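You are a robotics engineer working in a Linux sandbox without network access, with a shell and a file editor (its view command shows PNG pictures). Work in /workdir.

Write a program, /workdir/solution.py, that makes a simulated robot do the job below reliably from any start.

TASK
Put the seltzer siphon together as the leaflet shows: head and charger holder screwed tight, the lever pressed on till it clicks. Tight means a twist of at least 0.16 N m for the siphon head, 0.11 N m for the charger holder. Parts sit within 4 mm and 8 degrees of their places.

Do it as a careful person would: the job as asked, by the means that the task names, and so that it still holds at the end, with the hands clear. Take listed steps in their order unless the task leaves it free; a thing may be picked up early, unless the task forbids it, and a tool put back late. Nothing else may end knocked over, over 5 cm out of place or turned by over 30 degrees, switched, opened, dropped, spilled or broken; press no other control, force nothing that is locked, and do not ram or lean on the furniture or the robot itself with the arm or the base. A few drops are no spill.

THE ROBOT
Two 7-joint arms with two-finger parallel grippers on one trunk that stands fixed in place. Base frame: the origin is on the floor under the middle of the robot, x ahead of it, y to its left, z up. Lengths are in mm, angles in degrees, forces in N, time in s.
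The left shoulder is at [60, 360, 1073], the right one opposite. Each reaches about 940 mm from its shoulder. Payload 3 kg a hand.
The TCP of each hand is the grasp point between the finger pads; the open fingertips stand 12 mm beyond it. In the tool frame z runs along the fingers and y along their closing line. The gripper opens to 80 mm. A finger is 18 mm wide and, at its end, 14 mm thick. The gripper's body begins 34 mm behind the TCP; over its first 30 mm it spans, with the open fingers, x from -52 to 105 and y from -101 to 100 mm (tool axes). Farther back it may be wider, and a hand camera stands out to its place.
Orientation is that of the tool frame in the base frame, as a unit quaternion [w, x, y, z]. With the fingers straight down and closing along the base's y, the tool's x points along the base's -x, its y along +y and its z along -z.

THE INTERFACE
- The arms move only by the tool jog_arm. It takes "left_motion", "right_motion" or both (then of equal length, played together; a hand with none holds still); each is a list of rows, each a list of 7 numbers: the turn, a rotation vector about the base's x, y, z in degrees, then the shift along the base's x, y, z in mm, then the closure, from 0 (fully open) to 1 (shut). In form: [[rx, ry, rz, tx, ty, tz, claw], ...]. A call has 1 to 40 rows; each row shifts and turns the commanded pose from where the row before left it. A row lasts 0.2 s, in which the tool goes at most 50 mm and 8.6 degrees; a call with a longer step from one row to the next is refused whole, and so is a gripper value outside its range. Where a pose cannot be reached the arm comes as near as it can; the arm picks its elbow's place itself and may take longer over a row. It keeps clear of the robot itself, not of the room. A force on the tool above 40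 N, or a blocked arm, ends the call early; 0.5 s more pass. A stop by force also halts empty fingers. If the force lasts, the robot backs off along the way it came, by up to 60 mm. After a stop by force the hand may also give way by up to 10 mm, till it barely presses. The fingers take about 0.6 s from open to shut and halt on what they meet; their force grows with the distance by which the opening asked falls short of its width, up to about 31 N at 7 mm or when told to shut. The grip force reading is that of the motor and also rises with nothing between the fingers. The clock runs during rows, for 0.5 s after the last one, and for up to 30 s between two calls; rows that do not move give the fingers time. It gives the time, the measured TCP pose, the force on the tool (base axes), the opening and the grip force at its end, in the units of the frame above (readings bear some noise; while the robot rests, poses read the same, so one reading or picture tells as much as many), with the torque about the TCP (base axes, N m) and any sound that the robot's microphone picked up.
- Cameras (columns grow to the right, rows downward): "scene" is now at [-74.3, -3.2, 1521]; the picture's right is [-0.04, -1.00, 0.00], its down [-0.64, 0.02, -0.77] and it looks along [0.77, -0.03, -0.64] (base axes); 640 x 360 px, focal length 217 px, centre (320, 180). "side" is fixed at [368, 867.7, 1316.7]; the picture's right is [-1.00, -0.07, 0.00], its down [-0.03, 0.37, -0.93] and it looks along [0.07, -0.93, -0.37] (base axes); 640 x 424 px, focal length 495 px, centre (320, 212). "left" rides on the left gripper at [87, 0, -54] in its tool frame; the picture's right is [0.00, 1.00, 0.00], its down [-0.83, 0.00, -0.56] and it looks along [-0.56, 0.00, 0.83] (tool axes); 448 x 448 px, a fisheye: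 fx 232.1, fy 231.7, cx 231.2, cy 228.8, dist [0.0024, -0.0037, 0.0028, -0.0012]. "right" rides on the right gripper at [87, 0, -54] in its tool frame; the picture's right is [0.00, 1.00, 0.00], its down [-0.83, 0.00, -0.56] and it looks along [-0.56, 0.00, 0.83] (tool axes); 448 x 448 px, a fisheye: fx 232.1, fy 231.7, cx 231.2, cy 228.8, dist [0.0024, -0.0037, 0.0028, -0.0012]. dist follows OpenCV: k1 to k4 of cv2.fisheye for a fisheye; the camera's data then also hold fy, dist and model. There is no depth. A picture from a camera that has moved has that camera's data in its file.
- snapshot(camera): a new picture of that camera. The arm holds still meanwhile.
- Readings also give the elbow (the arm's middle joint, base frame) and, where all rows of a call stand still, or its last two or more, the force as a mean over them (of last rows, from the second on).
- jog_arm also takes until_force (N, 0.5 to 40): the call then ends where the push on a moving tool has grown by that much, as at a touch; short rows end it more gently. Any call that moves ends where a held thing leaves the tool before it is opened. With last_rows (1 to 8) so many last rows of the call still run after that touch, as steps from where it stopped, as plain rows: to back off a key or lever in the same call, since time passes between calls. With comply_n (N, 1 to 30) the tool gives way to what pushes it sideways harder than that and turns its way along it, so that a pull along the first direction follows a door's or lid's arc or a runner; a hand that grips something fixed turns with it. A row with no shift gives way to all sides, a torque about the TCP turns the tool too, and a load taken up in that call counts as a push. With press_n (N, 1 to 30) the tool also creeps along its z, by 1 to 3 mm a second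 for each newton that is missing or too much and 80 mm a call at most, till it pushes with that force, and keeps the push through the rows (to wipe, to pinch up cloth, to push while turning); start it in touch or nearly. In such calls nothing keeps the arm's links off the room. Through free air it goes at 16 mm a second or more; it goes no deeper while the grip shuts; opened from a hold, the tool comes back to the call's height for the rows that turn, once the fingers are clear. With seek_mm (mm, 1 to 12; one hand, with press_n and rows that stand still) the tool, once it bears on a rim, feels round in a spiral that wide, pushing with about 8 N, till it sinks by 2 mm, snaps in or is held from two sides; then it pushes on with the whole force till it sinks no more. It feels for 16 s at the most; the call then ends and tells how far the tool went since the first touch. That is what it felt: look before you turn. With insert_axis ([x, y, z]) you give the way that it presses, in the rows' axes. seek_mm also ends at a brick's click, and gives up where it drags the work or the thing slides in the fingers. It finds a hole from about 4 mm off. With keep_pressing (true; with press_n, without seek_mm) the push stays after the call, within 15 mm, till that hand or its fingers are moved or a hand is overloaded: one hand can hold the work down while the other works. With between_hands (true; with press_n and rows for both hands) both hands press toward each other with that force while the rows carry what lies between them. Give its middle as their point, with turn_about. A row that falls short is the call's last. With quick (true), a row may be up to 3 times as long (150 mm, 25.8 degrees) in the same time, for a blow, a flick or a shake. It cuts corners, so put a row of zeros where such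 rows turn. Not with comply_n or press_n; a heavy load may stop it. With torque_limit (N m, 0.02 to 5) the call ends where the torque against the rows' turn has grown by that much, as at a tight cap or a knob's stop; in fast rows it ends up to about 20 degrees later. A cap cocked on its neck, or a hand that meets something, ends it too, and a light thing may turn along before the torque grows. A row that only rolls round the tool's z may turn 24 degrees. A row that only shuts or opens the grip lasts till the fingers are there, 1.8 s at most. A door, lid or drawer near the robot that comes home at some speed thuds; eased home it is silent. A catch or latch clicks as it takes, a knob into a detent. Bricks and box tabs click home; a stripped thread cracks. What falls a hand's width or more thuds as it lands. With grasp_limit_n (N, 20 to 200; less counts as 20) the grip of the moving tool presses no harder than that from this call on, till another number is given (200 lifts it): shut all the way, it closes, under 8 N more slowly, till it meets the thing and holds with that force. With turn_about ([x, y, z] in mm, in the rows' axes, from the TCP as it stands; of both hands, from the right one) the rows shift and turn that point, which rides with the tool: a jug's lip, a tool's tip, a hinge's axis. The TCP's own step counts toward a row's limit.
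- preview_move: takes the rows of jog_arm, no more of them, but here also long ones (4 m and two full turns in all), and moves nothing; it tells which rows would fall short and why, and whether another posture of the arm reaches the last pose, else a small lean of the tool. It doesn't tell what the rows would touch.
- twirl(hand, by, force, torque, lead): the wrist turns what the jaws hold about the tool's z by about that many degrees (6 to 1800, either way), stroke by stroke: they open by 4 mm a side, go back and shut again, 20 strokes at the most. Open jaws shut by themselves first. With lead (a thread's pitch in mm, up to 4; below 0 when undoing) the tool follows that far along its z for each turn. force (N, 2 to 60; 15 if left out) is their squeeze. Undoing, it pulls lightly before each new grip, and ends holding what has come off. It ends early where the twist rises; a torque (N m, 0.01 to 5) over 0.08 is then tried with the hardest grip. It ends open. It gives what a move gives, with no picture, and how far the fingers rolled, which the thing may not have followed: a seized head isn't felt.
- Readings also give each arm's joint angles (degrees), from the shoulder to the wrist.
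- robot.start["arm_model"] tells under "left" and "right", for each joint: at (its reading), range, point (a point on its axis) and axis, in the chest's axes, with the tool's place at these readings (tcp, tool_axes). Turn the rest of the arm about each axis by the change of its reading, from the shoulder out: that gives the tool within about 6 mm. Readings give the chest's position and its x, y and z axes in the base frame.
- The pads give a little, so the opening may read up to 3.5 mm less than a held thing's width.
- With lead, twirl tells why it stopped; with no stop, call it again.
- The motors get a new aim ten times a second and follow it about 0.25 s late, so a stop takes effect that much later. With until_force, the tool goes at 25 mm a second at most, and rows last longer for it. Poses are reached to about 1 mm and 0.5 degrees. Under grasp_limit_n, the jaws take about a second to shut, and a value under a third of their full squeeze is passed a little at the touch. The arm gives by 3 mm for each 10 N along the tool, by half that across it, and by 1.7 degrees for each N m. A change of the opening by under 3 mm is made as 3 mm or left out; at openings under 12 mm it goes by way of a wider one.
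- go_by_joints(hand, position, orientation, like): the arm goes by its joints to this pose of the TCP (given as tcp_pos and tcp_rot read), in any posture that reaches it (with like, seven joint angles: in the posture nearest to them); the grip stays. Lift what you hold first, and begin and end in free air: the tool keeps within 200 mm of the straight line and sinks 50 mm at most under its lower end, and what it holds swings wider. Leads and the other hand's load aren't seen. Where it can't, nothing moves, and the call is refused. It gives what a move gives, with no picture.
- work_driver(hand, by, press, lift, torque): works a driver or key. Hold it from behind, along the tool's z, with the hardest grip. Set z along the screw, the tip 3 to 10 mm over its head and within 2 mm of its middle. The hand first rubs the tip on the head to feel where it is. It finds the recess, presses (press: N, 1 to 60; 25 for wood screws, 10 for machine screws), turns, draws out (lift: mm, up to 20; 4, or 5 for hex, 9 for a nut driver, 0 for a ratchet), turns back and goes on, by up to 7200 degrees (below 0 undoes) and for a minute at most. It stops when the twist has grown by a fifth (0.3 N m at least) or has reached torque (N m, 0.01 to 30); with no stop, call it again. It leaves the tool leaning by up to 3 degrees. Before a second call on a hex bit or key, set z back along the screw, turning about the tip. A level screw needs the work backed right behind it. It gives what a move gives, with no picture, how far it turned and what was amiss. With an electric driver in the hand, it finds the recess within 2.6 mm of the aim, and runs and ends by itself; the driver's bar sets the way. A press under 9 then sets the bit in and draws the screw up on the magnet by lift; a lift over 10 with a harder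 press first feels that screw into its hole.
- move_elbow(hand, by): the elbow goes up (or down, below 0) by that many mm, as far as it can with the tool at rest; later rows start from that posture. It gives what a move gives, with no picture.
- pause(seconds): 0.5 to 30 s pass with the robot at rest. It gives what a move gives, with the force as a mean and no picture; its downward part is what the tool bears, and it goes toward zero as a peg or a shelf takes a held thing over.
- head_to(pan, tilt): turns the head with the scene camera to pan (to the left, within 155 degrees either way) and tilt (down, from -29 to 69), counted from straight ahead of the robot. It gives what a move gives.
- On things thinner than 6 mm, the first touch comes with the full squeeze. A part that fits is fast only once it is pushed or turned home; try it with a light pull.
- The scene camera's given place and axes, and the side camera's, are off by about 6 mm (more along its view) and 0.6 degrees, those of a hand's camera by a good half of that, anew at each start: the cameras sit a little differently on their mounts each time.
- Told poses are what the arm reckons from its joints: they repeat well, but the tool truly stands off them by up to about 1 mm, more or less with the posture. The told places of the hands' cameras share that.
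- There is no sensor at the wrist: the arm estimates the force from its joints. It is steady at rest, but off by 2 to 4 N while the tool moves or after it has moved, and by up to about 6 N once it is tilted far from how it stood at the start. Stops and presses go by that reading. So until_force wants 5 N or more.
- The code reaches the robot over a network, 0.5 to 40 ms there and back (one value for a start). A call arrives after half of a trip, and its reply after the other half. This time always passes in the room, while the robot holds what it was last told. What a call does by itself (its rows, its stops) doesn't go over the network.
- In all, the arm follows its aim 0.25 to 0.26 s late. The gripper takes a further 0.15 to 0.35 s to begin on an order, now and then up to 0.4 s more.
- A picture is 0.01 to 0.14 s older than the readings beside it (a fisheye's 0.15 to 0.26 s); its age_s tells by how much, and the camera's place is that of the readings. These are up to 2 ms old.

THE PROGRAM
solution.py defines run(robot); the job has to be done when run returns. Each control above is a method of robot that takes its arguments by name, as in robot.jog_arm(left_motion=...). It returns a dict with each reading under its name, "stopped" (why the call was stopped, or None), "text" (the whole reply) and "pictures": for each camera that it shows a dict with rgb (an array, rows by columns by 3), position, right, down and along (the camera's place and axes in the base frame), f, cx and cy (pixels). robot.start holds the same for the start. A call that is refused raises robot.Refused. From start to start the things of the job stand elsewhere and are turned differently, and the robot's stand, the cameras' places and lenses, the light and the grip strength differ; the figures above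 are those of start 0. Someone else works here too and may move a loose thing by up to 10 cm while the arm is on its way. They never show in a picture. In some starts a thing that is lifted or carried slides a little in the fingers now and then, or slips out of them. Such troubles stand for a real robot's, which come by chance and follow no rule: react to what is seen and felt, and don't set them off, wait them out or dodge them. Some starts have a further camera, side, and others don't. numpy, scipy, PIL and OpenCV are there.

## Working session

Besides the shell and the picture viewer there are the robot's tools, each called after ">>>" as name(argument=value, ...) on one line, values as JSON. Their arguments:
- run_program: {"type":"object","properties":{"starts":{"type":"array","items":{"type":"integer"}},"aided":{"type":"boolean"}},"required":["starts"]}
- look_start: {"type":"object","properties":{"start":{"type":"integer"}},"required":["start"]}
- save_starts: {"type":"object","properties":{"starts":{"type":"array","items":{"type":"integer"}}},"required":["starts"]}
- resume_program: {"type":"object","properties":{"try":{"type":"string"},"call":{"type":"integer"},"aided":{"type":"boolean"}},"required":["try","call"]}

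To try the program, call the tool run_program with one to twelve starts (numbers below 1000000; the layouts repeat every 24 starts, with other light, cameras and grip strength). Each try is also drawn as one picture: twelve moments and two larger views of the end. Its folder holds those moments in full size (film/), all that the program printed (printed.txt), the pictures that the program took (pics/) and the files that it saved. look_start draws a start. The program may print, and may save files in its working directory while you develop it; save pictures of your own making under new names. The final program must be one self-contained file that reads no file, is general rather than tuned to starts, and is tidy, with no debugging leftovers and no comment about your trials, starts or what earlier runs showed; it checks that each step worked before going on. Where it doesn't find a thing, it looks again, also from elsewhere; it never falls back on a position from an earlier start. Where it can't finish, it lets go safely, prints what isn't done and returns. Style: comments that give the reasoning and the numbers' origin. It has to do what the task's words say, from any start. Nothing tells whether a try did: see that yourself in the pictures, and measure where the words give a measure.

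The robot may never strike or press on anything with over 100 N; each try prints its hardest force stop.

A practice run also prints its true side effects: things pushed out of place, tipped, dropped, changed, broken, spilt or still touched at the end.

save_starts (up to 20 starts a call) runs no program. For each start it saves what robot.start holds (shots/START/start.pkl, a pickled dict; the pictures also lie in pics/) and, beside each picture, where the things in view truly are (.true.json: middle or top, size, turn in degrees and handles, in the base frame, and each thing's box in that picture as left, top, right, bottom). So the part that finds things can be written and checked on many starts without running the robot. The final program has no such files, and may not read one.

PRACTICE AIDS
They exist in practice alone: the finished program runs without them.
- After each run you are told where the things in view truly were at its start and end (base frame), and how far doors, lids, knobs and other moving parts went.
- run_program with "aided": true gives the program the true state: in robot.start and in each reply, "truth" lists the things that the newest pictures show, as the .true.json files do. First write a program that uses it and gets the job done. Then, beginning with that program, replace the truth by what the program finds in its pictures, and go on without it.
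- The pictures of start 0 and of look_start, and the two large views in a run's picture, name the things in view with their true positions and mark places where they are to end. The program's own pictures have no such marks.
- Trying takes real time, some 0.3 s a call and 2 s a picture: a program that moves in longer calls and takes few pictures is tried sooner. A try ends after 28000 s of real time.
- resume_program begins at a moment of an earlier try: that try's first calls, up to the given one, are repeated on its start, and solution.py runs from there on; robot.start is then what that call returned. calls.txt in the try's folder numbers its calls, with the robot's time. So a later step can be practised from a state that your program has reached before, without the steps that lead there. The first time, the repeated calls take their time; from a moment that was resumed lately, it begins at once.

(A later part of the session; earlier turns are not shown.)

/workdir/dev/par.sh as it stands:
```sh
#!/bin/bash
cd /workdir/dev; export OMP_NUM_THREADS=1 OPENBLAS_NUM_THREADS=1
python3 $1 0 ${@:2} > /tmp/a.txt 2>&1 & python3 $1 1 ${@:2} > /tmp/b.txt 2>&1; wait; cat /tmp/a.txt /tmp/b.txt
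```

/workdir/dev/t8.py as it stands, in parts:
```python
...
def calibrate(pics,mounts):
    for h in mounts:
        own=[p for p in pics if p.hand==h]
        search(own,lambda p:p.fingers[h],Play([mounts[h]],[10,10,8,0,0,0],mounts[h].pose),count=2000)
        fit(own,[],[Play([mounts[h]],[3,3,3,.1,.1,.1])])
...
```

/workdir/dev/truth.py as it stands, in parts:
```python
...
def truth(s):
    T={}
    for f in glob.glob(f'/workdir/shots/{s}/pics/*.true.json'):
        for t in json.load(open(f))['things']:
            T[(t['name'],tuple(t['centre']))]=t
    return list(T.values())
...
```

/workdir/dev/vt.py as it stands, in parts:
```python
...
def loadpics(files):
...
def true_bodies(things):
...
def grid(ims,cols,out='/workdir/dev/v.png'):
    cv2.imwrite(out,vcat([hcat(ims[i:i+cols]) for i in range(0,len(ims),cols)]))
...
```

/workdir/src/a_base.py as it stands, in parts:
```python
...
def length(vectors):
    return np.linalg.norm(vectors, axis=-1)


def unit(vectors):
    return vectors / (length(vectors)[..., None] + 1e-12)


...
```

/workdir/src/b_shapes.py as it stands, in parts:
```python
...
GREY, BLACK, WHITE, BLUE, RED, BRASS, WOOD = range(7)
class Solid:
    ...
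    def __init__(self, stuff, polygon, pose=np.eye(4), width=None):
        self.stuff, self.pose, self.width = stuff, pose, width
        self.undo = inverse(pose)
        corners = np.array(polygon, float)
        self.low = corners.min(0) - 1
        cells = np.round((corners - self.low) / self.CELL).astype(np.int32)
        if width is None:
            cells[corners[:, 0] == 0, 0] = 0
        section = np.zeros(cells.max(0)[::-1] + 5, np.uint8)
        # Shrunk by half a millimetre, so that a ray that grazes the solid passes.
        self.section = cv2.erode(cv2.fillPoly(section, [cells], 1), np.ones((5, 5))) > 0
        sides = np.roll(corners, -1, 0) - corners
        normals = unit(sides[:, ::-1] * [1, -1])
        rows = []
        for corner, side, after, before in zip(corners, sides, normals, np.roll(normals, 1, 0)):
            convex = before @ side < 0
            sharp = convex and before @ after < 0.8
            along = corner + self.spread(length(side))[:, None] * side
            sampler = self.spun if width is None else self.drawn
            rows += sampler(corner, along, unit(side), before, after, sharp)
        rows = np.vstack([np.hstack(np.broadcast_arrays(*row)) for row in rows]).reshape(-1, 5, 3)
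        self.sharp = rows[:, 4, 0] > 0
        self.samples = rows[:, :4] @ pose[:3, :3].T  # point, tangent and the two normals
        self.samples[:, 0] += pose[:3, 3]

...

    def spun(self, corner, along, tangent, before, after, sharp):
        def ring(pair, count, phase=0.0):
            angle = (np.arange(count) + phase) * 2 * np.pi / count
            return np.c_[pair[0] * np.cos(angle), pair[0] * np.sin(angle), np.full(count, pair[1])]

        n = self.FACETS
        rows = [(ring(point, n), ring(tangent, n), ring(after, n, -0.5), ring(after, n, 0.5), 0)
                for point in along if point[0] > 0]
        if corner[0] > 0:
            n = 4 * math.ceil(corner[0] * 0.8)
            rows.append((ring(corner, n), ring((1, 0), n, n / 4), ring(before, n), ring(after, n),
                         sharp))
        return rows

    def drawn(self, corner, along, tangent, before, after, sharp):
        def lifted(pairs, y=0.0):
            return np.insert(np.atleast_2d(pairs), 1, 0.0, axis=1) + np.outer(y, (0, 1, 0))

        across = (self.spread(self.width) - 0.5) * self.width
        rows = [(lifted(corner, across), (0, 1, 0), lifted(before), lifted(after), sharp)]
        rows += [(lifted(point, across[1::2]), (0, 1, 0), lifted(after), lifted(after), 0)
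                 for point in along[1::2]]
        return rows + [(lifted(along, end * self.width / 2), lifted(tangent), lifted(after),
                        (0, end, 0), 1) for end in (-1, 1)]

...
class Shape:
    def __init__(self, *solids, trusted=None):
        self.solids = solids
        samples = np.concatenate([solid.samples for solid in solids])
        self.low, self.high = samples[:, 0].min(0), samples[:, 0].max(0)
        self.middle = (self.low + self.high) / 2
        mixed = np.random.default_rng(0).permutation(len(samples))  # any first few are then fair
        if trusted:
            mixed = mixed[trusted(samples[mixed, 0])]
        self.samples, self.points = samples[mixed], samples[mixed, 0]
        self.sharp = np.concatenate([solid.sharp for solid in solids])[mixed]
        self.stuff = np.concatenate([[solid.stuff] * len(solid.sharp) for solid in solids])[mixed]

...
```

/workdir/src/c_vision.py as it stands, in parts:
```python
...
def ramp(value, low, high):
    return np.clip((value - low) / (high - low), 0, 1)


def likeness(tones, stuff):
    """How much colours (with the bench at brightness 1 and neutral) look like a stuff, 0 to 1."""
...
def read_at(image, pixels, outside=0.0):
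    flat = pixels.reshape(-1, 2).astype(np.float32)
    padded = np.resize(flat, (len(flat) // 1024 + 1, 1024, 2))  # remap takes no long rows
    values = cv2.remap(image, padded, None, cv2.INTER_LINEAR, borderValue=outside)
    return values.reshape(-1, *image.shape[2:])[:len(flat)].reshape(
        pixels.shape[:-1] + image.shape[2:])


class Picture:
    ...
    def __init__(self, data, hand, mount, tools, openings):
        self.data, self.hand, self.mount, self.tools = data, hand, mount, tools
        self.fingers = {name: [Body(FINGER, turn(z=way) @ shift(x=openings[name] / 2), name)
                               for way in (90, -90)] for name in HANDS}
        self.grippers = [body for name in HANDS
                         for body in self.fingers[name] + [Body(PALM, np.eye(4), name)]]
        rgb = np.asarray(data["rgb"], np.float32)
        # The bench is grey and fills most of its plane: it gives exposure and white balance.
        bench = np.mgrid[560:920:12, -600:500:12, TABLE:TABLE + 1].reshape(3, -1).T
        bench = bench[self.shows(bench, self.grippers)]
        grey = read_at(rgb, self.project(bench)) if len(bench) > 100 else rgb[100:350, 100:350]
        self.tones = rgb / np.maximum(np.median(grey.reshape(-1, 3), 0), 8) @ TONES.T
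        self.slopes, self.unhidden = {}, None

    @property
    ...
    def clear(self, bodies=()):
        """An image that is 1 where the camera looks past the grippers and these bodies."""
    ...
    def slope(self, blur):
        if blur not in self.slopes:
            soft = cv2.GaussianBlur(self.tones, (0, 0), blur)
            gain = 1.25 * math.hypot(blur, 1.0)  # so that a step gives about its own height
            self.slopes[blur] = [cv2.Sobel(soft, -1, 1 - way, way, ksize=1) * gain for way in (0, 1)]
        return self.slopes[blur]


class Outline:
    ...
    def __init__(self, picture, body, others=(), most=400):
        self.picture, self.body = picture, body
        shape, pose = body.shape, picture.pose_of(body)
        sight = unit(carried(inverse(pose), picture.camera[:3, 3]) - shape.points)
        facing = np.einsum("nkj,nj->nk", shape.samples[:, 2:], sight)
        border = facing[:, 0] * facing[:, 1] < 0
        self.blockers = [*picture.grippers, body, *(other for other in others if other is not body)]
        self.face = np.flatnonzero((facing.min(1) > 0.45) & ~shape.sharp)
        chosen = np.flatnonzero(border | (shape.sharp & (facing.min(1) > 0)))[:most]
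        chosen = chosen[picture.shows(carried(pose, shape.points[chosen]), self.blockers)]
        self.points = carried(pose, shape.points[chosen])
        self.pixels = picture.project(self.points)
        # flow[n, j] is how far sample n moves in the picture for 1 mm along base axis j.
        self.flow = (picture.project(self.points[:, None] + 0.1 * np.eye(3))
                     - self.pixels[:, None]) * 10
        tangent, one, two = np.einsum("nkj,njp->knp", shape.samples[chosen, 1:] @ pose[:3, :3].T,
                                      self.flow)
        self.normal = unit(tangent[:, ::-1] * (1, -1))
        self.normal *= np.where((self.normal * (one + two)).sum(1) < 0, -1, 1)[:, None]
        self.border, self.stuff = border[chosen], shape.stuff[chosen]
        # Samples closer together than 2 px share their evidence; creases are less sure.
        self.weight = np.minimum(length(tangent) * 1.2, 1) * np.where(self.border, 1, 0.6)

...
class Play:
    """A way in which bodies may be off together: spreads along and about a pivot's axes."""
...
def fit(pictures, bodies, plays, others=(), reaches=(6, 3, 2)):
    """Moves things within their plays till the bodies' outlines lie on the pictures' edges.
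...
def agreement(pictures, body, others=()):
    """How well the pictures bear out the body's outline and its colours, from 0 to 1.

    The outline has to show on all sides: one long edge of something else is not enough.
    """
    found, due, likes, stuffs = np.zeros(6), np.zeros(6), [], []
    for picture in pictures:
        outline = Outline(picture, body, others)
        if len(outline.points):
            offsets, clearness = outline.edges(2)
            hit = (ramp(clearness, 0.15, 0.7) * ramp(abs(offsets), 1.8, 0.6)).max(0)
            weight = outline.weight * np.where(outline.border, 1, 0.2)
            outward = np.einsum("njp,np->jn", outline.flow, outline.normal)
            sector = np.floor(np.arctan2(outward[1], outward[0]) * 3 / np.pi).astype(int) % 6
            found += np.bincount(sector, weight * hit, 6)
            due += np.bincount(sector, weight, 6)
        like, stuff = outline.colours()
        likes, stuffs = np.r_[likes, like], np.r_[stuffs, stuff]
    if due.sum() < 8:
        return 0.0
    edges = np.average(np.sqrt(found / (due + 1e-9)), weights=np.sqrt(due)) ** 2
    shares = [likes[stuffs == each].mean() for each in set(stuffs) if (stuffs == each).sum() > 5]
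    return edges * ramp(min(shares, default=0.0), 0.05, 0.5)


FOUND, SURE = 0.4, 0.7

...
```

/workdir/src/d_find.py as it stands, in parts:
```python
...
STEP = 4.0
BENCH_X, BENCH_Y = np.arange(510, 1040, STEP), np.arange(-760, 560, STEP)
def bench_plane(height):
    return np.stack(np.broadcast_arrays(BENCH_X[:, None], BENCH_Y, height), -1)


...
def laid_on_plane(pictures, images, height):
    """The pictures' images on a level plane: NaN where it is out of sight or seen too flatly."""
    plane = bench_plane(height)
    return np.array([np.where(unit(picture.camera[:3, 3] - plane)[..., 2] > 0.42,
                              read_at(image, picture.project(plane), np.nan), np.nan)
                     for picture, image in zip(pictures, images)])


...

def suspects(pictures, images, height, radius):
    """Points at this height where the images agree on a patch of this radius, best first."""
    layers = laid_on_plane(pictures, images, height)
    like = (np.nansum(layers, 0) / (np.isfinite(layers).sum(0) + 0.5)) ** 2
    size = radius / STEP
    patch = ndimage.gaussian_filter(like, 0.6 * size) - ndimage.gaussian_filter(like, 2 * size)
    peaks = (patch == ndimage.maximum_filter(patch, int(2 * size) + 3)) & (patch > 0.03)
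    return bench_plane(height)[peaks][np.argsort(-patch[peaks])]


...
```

View /workdir/dev/v.png

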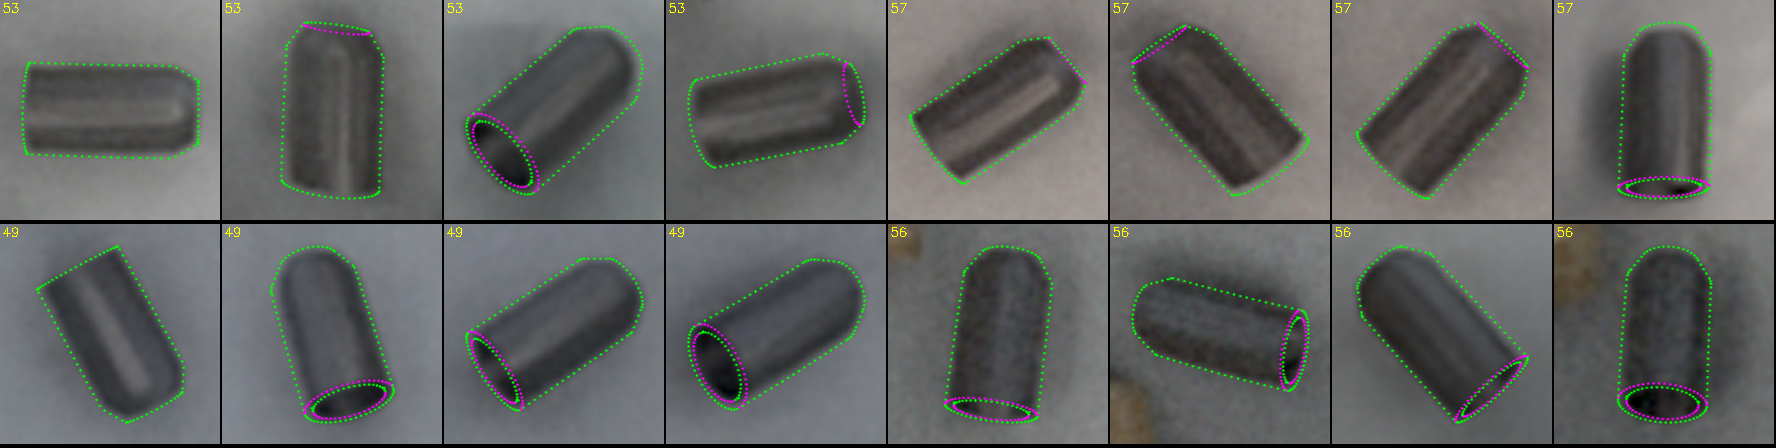

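```bash
cd /workdir && python3 - <<'E'
f='/workdir/src/b_shapes.py'; s=open(f).read()
s=s.replace("""            convex = before @ side < 0
            sharp = convex and before @ after < 0.8
""","""            sharp = before @ side < 0 and before @ after < 0.8
            in_bore = width is None and min(before[0], after[0]) < -0.1
""")
s=s.replace("rows += sampler(corner, along, unit(side), before, after, sharp)","rows += sampler(corner, along, unit(side), before, after, (sharp, in_bore, 0))")
s=s.replace("self.sharp = rows[:, 4, 0] > 0","self.marks = rows[:, 4, :2] > 0")
s=s.replace("before, after, sharp):","before, after, marks):").replace("                         sharp))","                         marks))").replace("lifted(after), sharp)]","lifted(after), marks)]")
s=s.replace("self.sharp = np.concatenate([solid.sharp for solid in solids])[mixed]","self.sharp, self.in_bore = np.concatenate([solid.marks for solid in solids])[mixed].T")
s=s.replace("len(solid.sharp)","len(solid.marks)")
open(f,'w').write(s)
f='/workdir/src/c_vision.py'; s=open(f).read()
s=s.replace("border = facing[:, 0] * facing[:, 1] < 0","border = (facing[:, 0] * facing[:, 1] < 0) & ~shape.in_bore")
s=s.replace("(shape.sharp & (facing.min(1) > 0))","(shape.sharp & (facing.max(1) > 0))")
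s=s.replace("""            weight = outline.weight * np.where(outline.border, 1, 0.2)
""","""            beyond = read_at(picture.tones, outline.pixels + 4 * outline.normal)[:, 0]
            hit *= np.where(outline.border & (outline.stuff == BLACK), ramp(beyond, 0.3, 0.65), 1)
            weight = outline.weight * np.where(outline.border, 1, 0.2)
""")
open(f,'w').write(s)
E
dev/par.sh t8.py | grep -v -e ^seal -e ^rack
```

```text
[ lever [ 725. -582.  738.] ]48 16; 50 15; [ lever [ 979. -707.  738.] ]53 15; [ lever [ 709. -731.  738.] ]57 16; 60 17; 67 15; 
bottle [0.78 0.78 0.82 0.78 0.79 0.83] [0 0 0 0 0 0] [(0, 0.0), (0, 0.0), (0, 0.0), (0, 0.0), (0, 0.0), (0, 0.0)]
head [0.7  0.68 0.67 0.65 0.66 0.65] [0.39 0.28 0.3  0.3  0.28 0.2 ] [(0, 0.5), (0, 0.0), (0, 0.0), (0, 0.0), (0, 0.24), (1, 0.0)]
holder [0.78 0.94 0.68 0.79 0.95 0.94] [0.4  0.37 0.4  0.38 0.36 0.42] [(0, 0.68), (0, 0.75), (0, 0.51), (0, 0.63), (0, 0.72), (0, 0.82)]
charger [0.81 0.76 0.77 0.77 0.68 0.73] [0.22 0.29 0.26 0.35 0.37 0.37] [(0, 0.0), (0, 0.0), (0, 0.0), (0, 0.0), (0, 0.0), (0, 0.0)]
lever [0.88 0.88 0.86 0.61 0.9  0.8 ] [0.58 0.5  0.64 0.6  0.48 0.54] [(0, 0.5), (0, 0.48), (0, 0.49), (0, 0.43), (2, 0.75), (0, 0.62)]
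[ lever [ 809. -728.  738.] ]49 16; [ lever [ 810. -724.  738.] ]51 15; [ lever [ 808. -729.  738.] ]56 15; [ charger [657. 534. 762.] ][ lever [ 702. -644.  738.] ]59 15; [ lever [ 818. -739.  738.] ]65 16; [ lever [ 984. -656.  738.] ]69 15; 
bottle [0.72 0.89 0.83 0.82 0.79 0.81] [0 0 0 0 0 0] [(0, 0.0), (0, 0.0), (0, 0.0), (0, 0.0), (0, 0.0), (0, 0.0)]
head [0.56 0.66 0.69 0.7  0.78 0.62] [0.2  0.26 0.2  0.28 0.47 0.21] [(0, 0.0), (1, 0.36), (0, 0.35), (0, 0.0), (1, 0.19), (0, 0.3)]
holder [0.89 0.93 0.79 0.93 0.94 0.9 ] [0.38 0.4  0.43 0.41 0.51 0.46] [(0, 0.73), (0, 0.74), (0, 0.69), (0, 0.77), (0, 0.77), (0, 0.75)]
charger [0.8  0.96 0.92 0.89 0.86 0.71] [0.41 0.39 0.37 0.55 0.38 0.38] [(0, 0.0), (0, 0.0), (0, 0.0), (0, 0.0), (0, 0.0), (0, 0.0)]
lever [0.84 0.82 0.88 0.94 0.83 0.92] [0.58 0.57 0.62 0.61 0.63 0.6 ] [(0, 0.44), (0, 0.48), (0, 0.57), (0, 0.57), (0, 0.57), (0, 0.52)]
```

```bash
cd /workdir && python3 - <<'E'
f='/workdir/src/c_vision.py'; s=open(f).read()
s=s.replace("""            beyond = read_at(picture.tones, outline.pixels + 4 * outline.normal)[:, 0]
            hit *= np.where(outline.border & (outline.stuff == BLACK), ramp(beyond, 0.3, 0.65), 1)
""","")
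s=s.replace("FOUND, SURE = 0.4, 0.7","FOUND, SURE = 0.42, 0.78")
s=s.replace("        self.slopes, self.unhidden = {}, None\n","        self.slopes = {}\n")
open(f,'w').write(s)
f='/workdir/src/d_find.py'; s=open(f).read()
s=s.replace('''def suspects(pictures, images, height, radius):
    """Points at this height where the images agree on a patch of this radius, best first."""''','''def suspects(pictures, images, height, radius):
    """Points at this height where the images agree on a patch of about this radius, best first."""''')
s=s.replace('''    return bench_plane(height)[peaks][np.argsort(-patch[peaks])]
''','''    for cell in map(tuple, np.argwhere(peaks)[np.argsort(-patch[peaks])]):
        blobs = ndimage.label(patch > 0.5 * patch[cell])[0]
        if np.ptp(np.argwhere(blobs == blobs[cell]), axis=0).max() < 7 * size:  # not a long rim
            yield bench_plane(height)[cell]
''')
s=s.rstrip()+'''


def strangers(pictures, known):
    """Posts (x, y, radius, top) for whatever else stands on the bench.

    A point is taken where nearly all pictures show an edge or a colour, as bare bench doesn't.
    """
    images = []
    for picture in pictures:
        busy = length(np.concatenate(picture.slope(0.7), -1)) > 0.16
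        busy |= likeness(cv2.GaussianBlur(picture.tones, (0, 0), 1), GREY) < 0.7
        busy = cv2.dilate(busy.astype(np.float32), np.ones((3, 3)))
        images.append(np.where(picture.clear(known) > 0, busy, np.float32(np.nan)))
    tops = np.zeros((len(BENCH_X), len(BENCH_Y)))
    for height in TABLE + np.arange(4, 110, 6):
        layers = laid_on_plane(pictures, images, height)
        tops[np.nansum(layers, 0) > np.maximum(0.9 * np.isfinite(layers).sum(0), 2.5)] = height + 3
    tops = ndimage.maximum_filter(tops, 4)[2::4, 2::4]
    cells = bench_plane(3 * STEP)[2::4, 2::4]
    return np.c_[cells[tops > 0], tops[tops > 0]]

'''
open(f,'w').write(s)
E
cat > dev/t10.py <<'E'
from t8 import *
ims=[]
for d in sorted(glob.glob('/workdir/runs/023*')):
    s=int(d[-2:])
    pics,mounts,told=loadpics(sorted(glob.glob(d+'/s0*.pkl'))); calibrate(pics,mounts)
    B2=true_bodies(truth(s%24)); use=[B2[k] for k in('bottle','seal','rack')]
    fit(pics,use,[Play([m],[3,3,3,.4,.4,.4]) for m in mounts.values()]+[Play([b],[3,3,.1,0,0,2]) for b in use]+[Play([p.tools[p.hand] for p in g],[.5,.5,.5,.05,.05,.05]) for g in (pics[:3],pics[3:4],pics[4:7],pics[7:])],B2.values())
    t=time.time(); posts=strangers(pics,list(B2.values())); print(len(posts),round(time.time()-t,1),end='; ')
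    m=np.stack([np.nanmean(laid_on_plane(pics,[p.data['rgb'][...,c].astype(np.float32) for p in pics],735),0) for c in(2,1,0)],-1)
    m=cv2.resize(np.nan_to_num(m).astype(np.uint8)[::-1,::-1],None,fx=1.8,fy=1.8)
    for x,y,r,top in posts:
        c=cv2.applyColorMap(np.uint8([[(top-730)*2.3]]),cv2.COLORMAP_JET)[0,0].tolist()
        cv2.circle(m,(int((560-y)/4*1.8),int((1040-x)/4*1.8)),2,c,-1)
    ims.append(m)
grid(ims,3)
E
cd dev && python3 t10.py 2>&1 | grep -v -i -e warn -e nanmean
```

```text
958 0.5; 900 0.6; 946 0.6; 967 0.6; 908 0.6; 984 0.6; 927 0.6; 1006 0.6; 888 0.5; 1073 0.6; 1013 0.7; 890 0.6; 
```

View /workdir/dev/v.png

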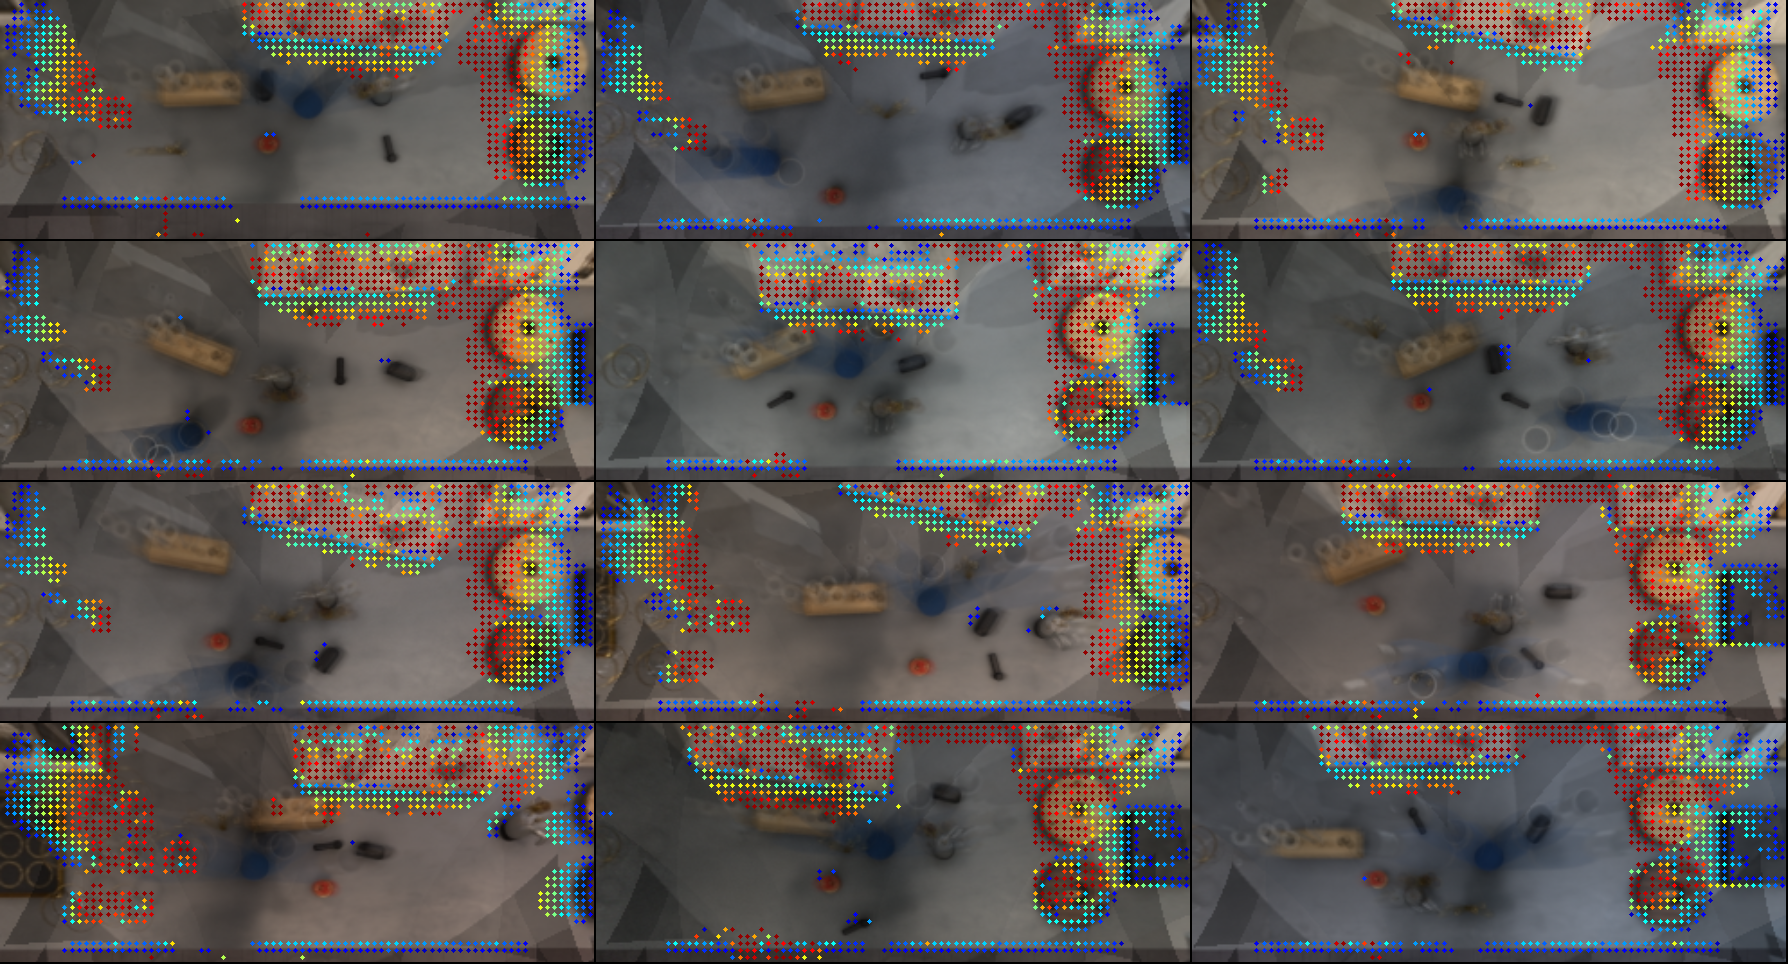

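```bash
cd /workdir && cat dev/e4.py dev/e5.py | cut -c1-220; grep -h -E "TRUE|op " runs/007_start12/printed.txt | cut -c1-170 | head -40; cat dev/e7.py | cut -c1-200 | head -40
```

```text
def run(robot):
    b=Bot(robot); T=b.T; h='left'
    B=V(*T['siphon body']['centre'][:2],0)
    Ro=TR(70,25); b.go('right',B+[-45,-125,1050],Ro); b.go('right',B+[-45,-125,930],Ro)
    def pick(name,z,R,zt,op,lift):
        c=V(*T[name]['centre'][:2],z)-R[:,2]*zt
        b.go(h,[c[0],c[1],1000],R,op=op); b.go(h,c+[0,0,25]); b.go(h,c,step=8); brief(b,h,'at '+name)
        b.go(h,op=0,hold=3); brief(b,h,'shut')
        b.go(h,c+[0,0,45],step=10); brief(b,h,'lift'); b.go(h,[c[0],c[1],lift])
        b.snap(h,'held')
    def place(z,R,zt,above,op):
        c=B+[0,0,z]-R[:,2]*zt
        b.go(h,[c[0],c[1],b.p[h][2]],R); b.go(h,c+[0,0,above],hold=2); brief(b,h,'above')
        b.snap(h,'above'); b.snap('right','obs')
        r=b.go(h,c,step=5,until_force=6); brief(b,h,'down')
        b.go(h,op=op,hold=3); brief(b,h,'open')
        b.go(h,b.p[h]+[0,0,25]); b.snap(h,'after'); b.snap('right','obs')
        b.go(h,[c[0],c[1],1000])
    R=TR(-20,15)
    pick('neck sleeve',807,R,4,55,1010); place(908+2+10,R,4,55,45); tr(b,'body','sleeve')
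    R=TR(-20,0)
    pick('red seal',752.5,R,8.5,55,1000); place(912+2.5+1.5,R,8.5,10,45); tr(b,'body','sleeve','seal')
    R=TR(-20,15)
    pick('riser tube',909,R,2,45,1130); place(917+2.5+11,R,2,170,35); tr(b,'body','sleeve','seal','tube')
    b.go('right',b.p['right']+[0,-50,120])
def run(robot):
    b=Bot(robot); T=b.T; h='left'
    for z in (1075,1060,1030,1000,970,950,942,938,936,934,932):
        b.go(h,[632,-67,z],step=5,hold=3); brief(b,h,'down %d'%z)
    b.go(h,op=35,hold=3); brief(b,h,'open')
    b.go(h,b.p[h]+[0,0,25]); b.snap(h,'after'); b.snap('right','obs')
    tr(b,'body','sleeve','seal','tube','head')
    b.go('left',[550,250,1050],DOWN)
    b.go('right',b.p['right']+[0,-50,120]); b.go('right',[600,-300,1050],DOWN)
    tr(b,'head')
at neck sleeve 10.7 [842.9, 221.4, 811.7] F [0.5, -0.3, 0.8] M [0.2, 0.14, 0.02] op 54.9 0.1 
shut 12.7 [842.8, 221.5, 811.5] F [0.7, -0.3, 0.7] M [0.19, 0.15, 0.02] op 31.3 33.7 
lift 14.2 [842.8, 221.6, 856.3] F [-0.1, -0.9, -2.3] M [0.24, -0.01, -0.02] op 31.3 33.7 
above 19.0 [632.5, -66.3, 979.3] F [1.3, -0.5, 0.5] M [0.23, 0.26, -0.01] op 31.3 34.0 
down 21.7 [632.0, -67.0, 924.4] F [-0.5, 0.4, 1.9] M [0.21, 0.09, 0.13] op 31.3 34.0 
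open 23.3 [632.0, -67.0, 924.4] F [-0.5, 0.3, 2.1] M [0.22, 0.08, 0.13] op 45.3 0.0 
  TRUE siphon body [633.0, -67.0, 819.0] 149.0 0 [730.0, 908.0]
  TRUE neck sleeve [633.0, -67.0, 882.0] -63.0 0 [853.0, 912.0]
at red seal 30.1 [765.5, 149.9, 761.6] F [2.1, 1.3, 0.8] M [-0.02, 0.32, -0.09] op 55.2 0.1 
shut 32.0 [765.4, 149.9, 761.4] F [2.1, 1.3, 0.5] M [-0.02, 0.31, -0.09] op 31.9 34.3 
lift 33.6 [765.3, 150.0, 806.7] F [2.1, 0.3, -0.6] M [0.13, 0.18, -0.05] op 31.9 33.9 
above 38.7 [632.7, -67.2, 934.9] F [0.0, -1.2, 1.1] M [0.26, 0.07, 0.05] op 31.9 33.8 
down 39.7 [633.2, -67.3, 925.5] F [0.6, -0.2, 0.6] M [0.2, 0.2, 0.05] op 31.9 34.3 
open 41.2 [633.2, -67.3, 925.5] F [0.6, -0.2, 0.6] M [0.21, 0.2, 0.05] op 45.0 0.0 
  TRUE siphon body [633.0, -67.0, 819.0] 149.0 0 [730.0, 908.0]
  TRUE neck sleeve [633.0, -67.0, 882.0] -63.0 0 [853.0, 912.0]
  TRUE red seal [633.0, -67.0, 914.0] -111.0 0 [912.0, 917.0]
at riser tube 47.7 [863.3, 169.8, 911.4] F [1.2, -1.1, 2.1] M [0.2, 0.35, 0.03] op 45.0 0.1 
shut 49.6 [863.7, 169.6, 913.7] F [2.1, 0.2, 4.7] M [0.14, 0.32, -0.14] op 11.2 33.9 
lift 51.1 [863.6, 170.4, 956.4] F [0.3, 0.4, -0.5] M [0.1, 0.13, -0.06] op 11.2 34.5 
above 56.9 [631.0, -66.2, 1082.9] F [1.3, -0.8, 1.2] M [0.19, 0.2, -0.03] op 10.8 33.7 
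down 58.0 [631.1, -66.2, 1082.4] F [0.4, 0.2, 0.6] M [0.14, 0.1, -0.05] op 10.8 33.9 stopped in row 2 (left hand): the force on the tool changed by as much as was asked; 
open 59.7 [631.1, -66.3, 1082.4] F [0.3, 0.1, 0.8] M [0.14, 0.09, -0.05] op 35.0 0.1 
  TRUE siphon body [633.0, -67.0, 819.0] 149.0 0 [730.0, 908.0]
  TRUE neck sleeve [633.0, -67.0, 882.0] -63.0 0 [853.0, 912.0]
  TRUE red seal [631.0, -66.0, 914.0] -111.0 0 [912.0, 917.0]
  TRUE riser tube [634.0, -67.0, 951.0] -74.0 3 [861.0, 1041.0]
def run(robot):
    b=Bot(robot); T=b.T; h='right'
    B=V(633,-67,0)
    b.go('left',op=80)
    RL=TR(-65,75); PL=B+[0,0,826]-RL[:,2]*6
    r=b.note(robot.go_by_joints(hand='left',position=list(PL-unit(RL[:,2]*[1,1,0])*130+[0,0,170]),orientation=R2q(RL),like=[0,40,25,115,110,50,-150])); b.sync('left'); b.show('left'); print(extra(r))
    b.go('left',PL-unit(RL[:,2]*[1,1,0])*60+[0,0,170]); b.go('left',PL-unit(RL[:,2]*[1,1,0])*50,RL,step=12); b.show('left'); b.snap('left','hold')
    b.go('left',PL,step=6); b.show('left'); b.go('left',op=0,hold=3); b.show('left'); tr(b,'body','soda')
    b.go(h,B+[0,0,1000],TR(70,0)); b.go(h,B+[0,0,975],step=10,hold=2); b.snap(h,'above'); b.show(h)
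    for z in (960,950,946,943,940,937,934,931):
        b.go(h,B+[0,0,z],step=3,hold=3); brief(b,h,'down %d'%z)
        if b.last['right_contact_force'][2]>5: break
    tr(b,'body','head'); b.snap(h,'on'); b.snap('left','on'); print(b.last['text'])
```

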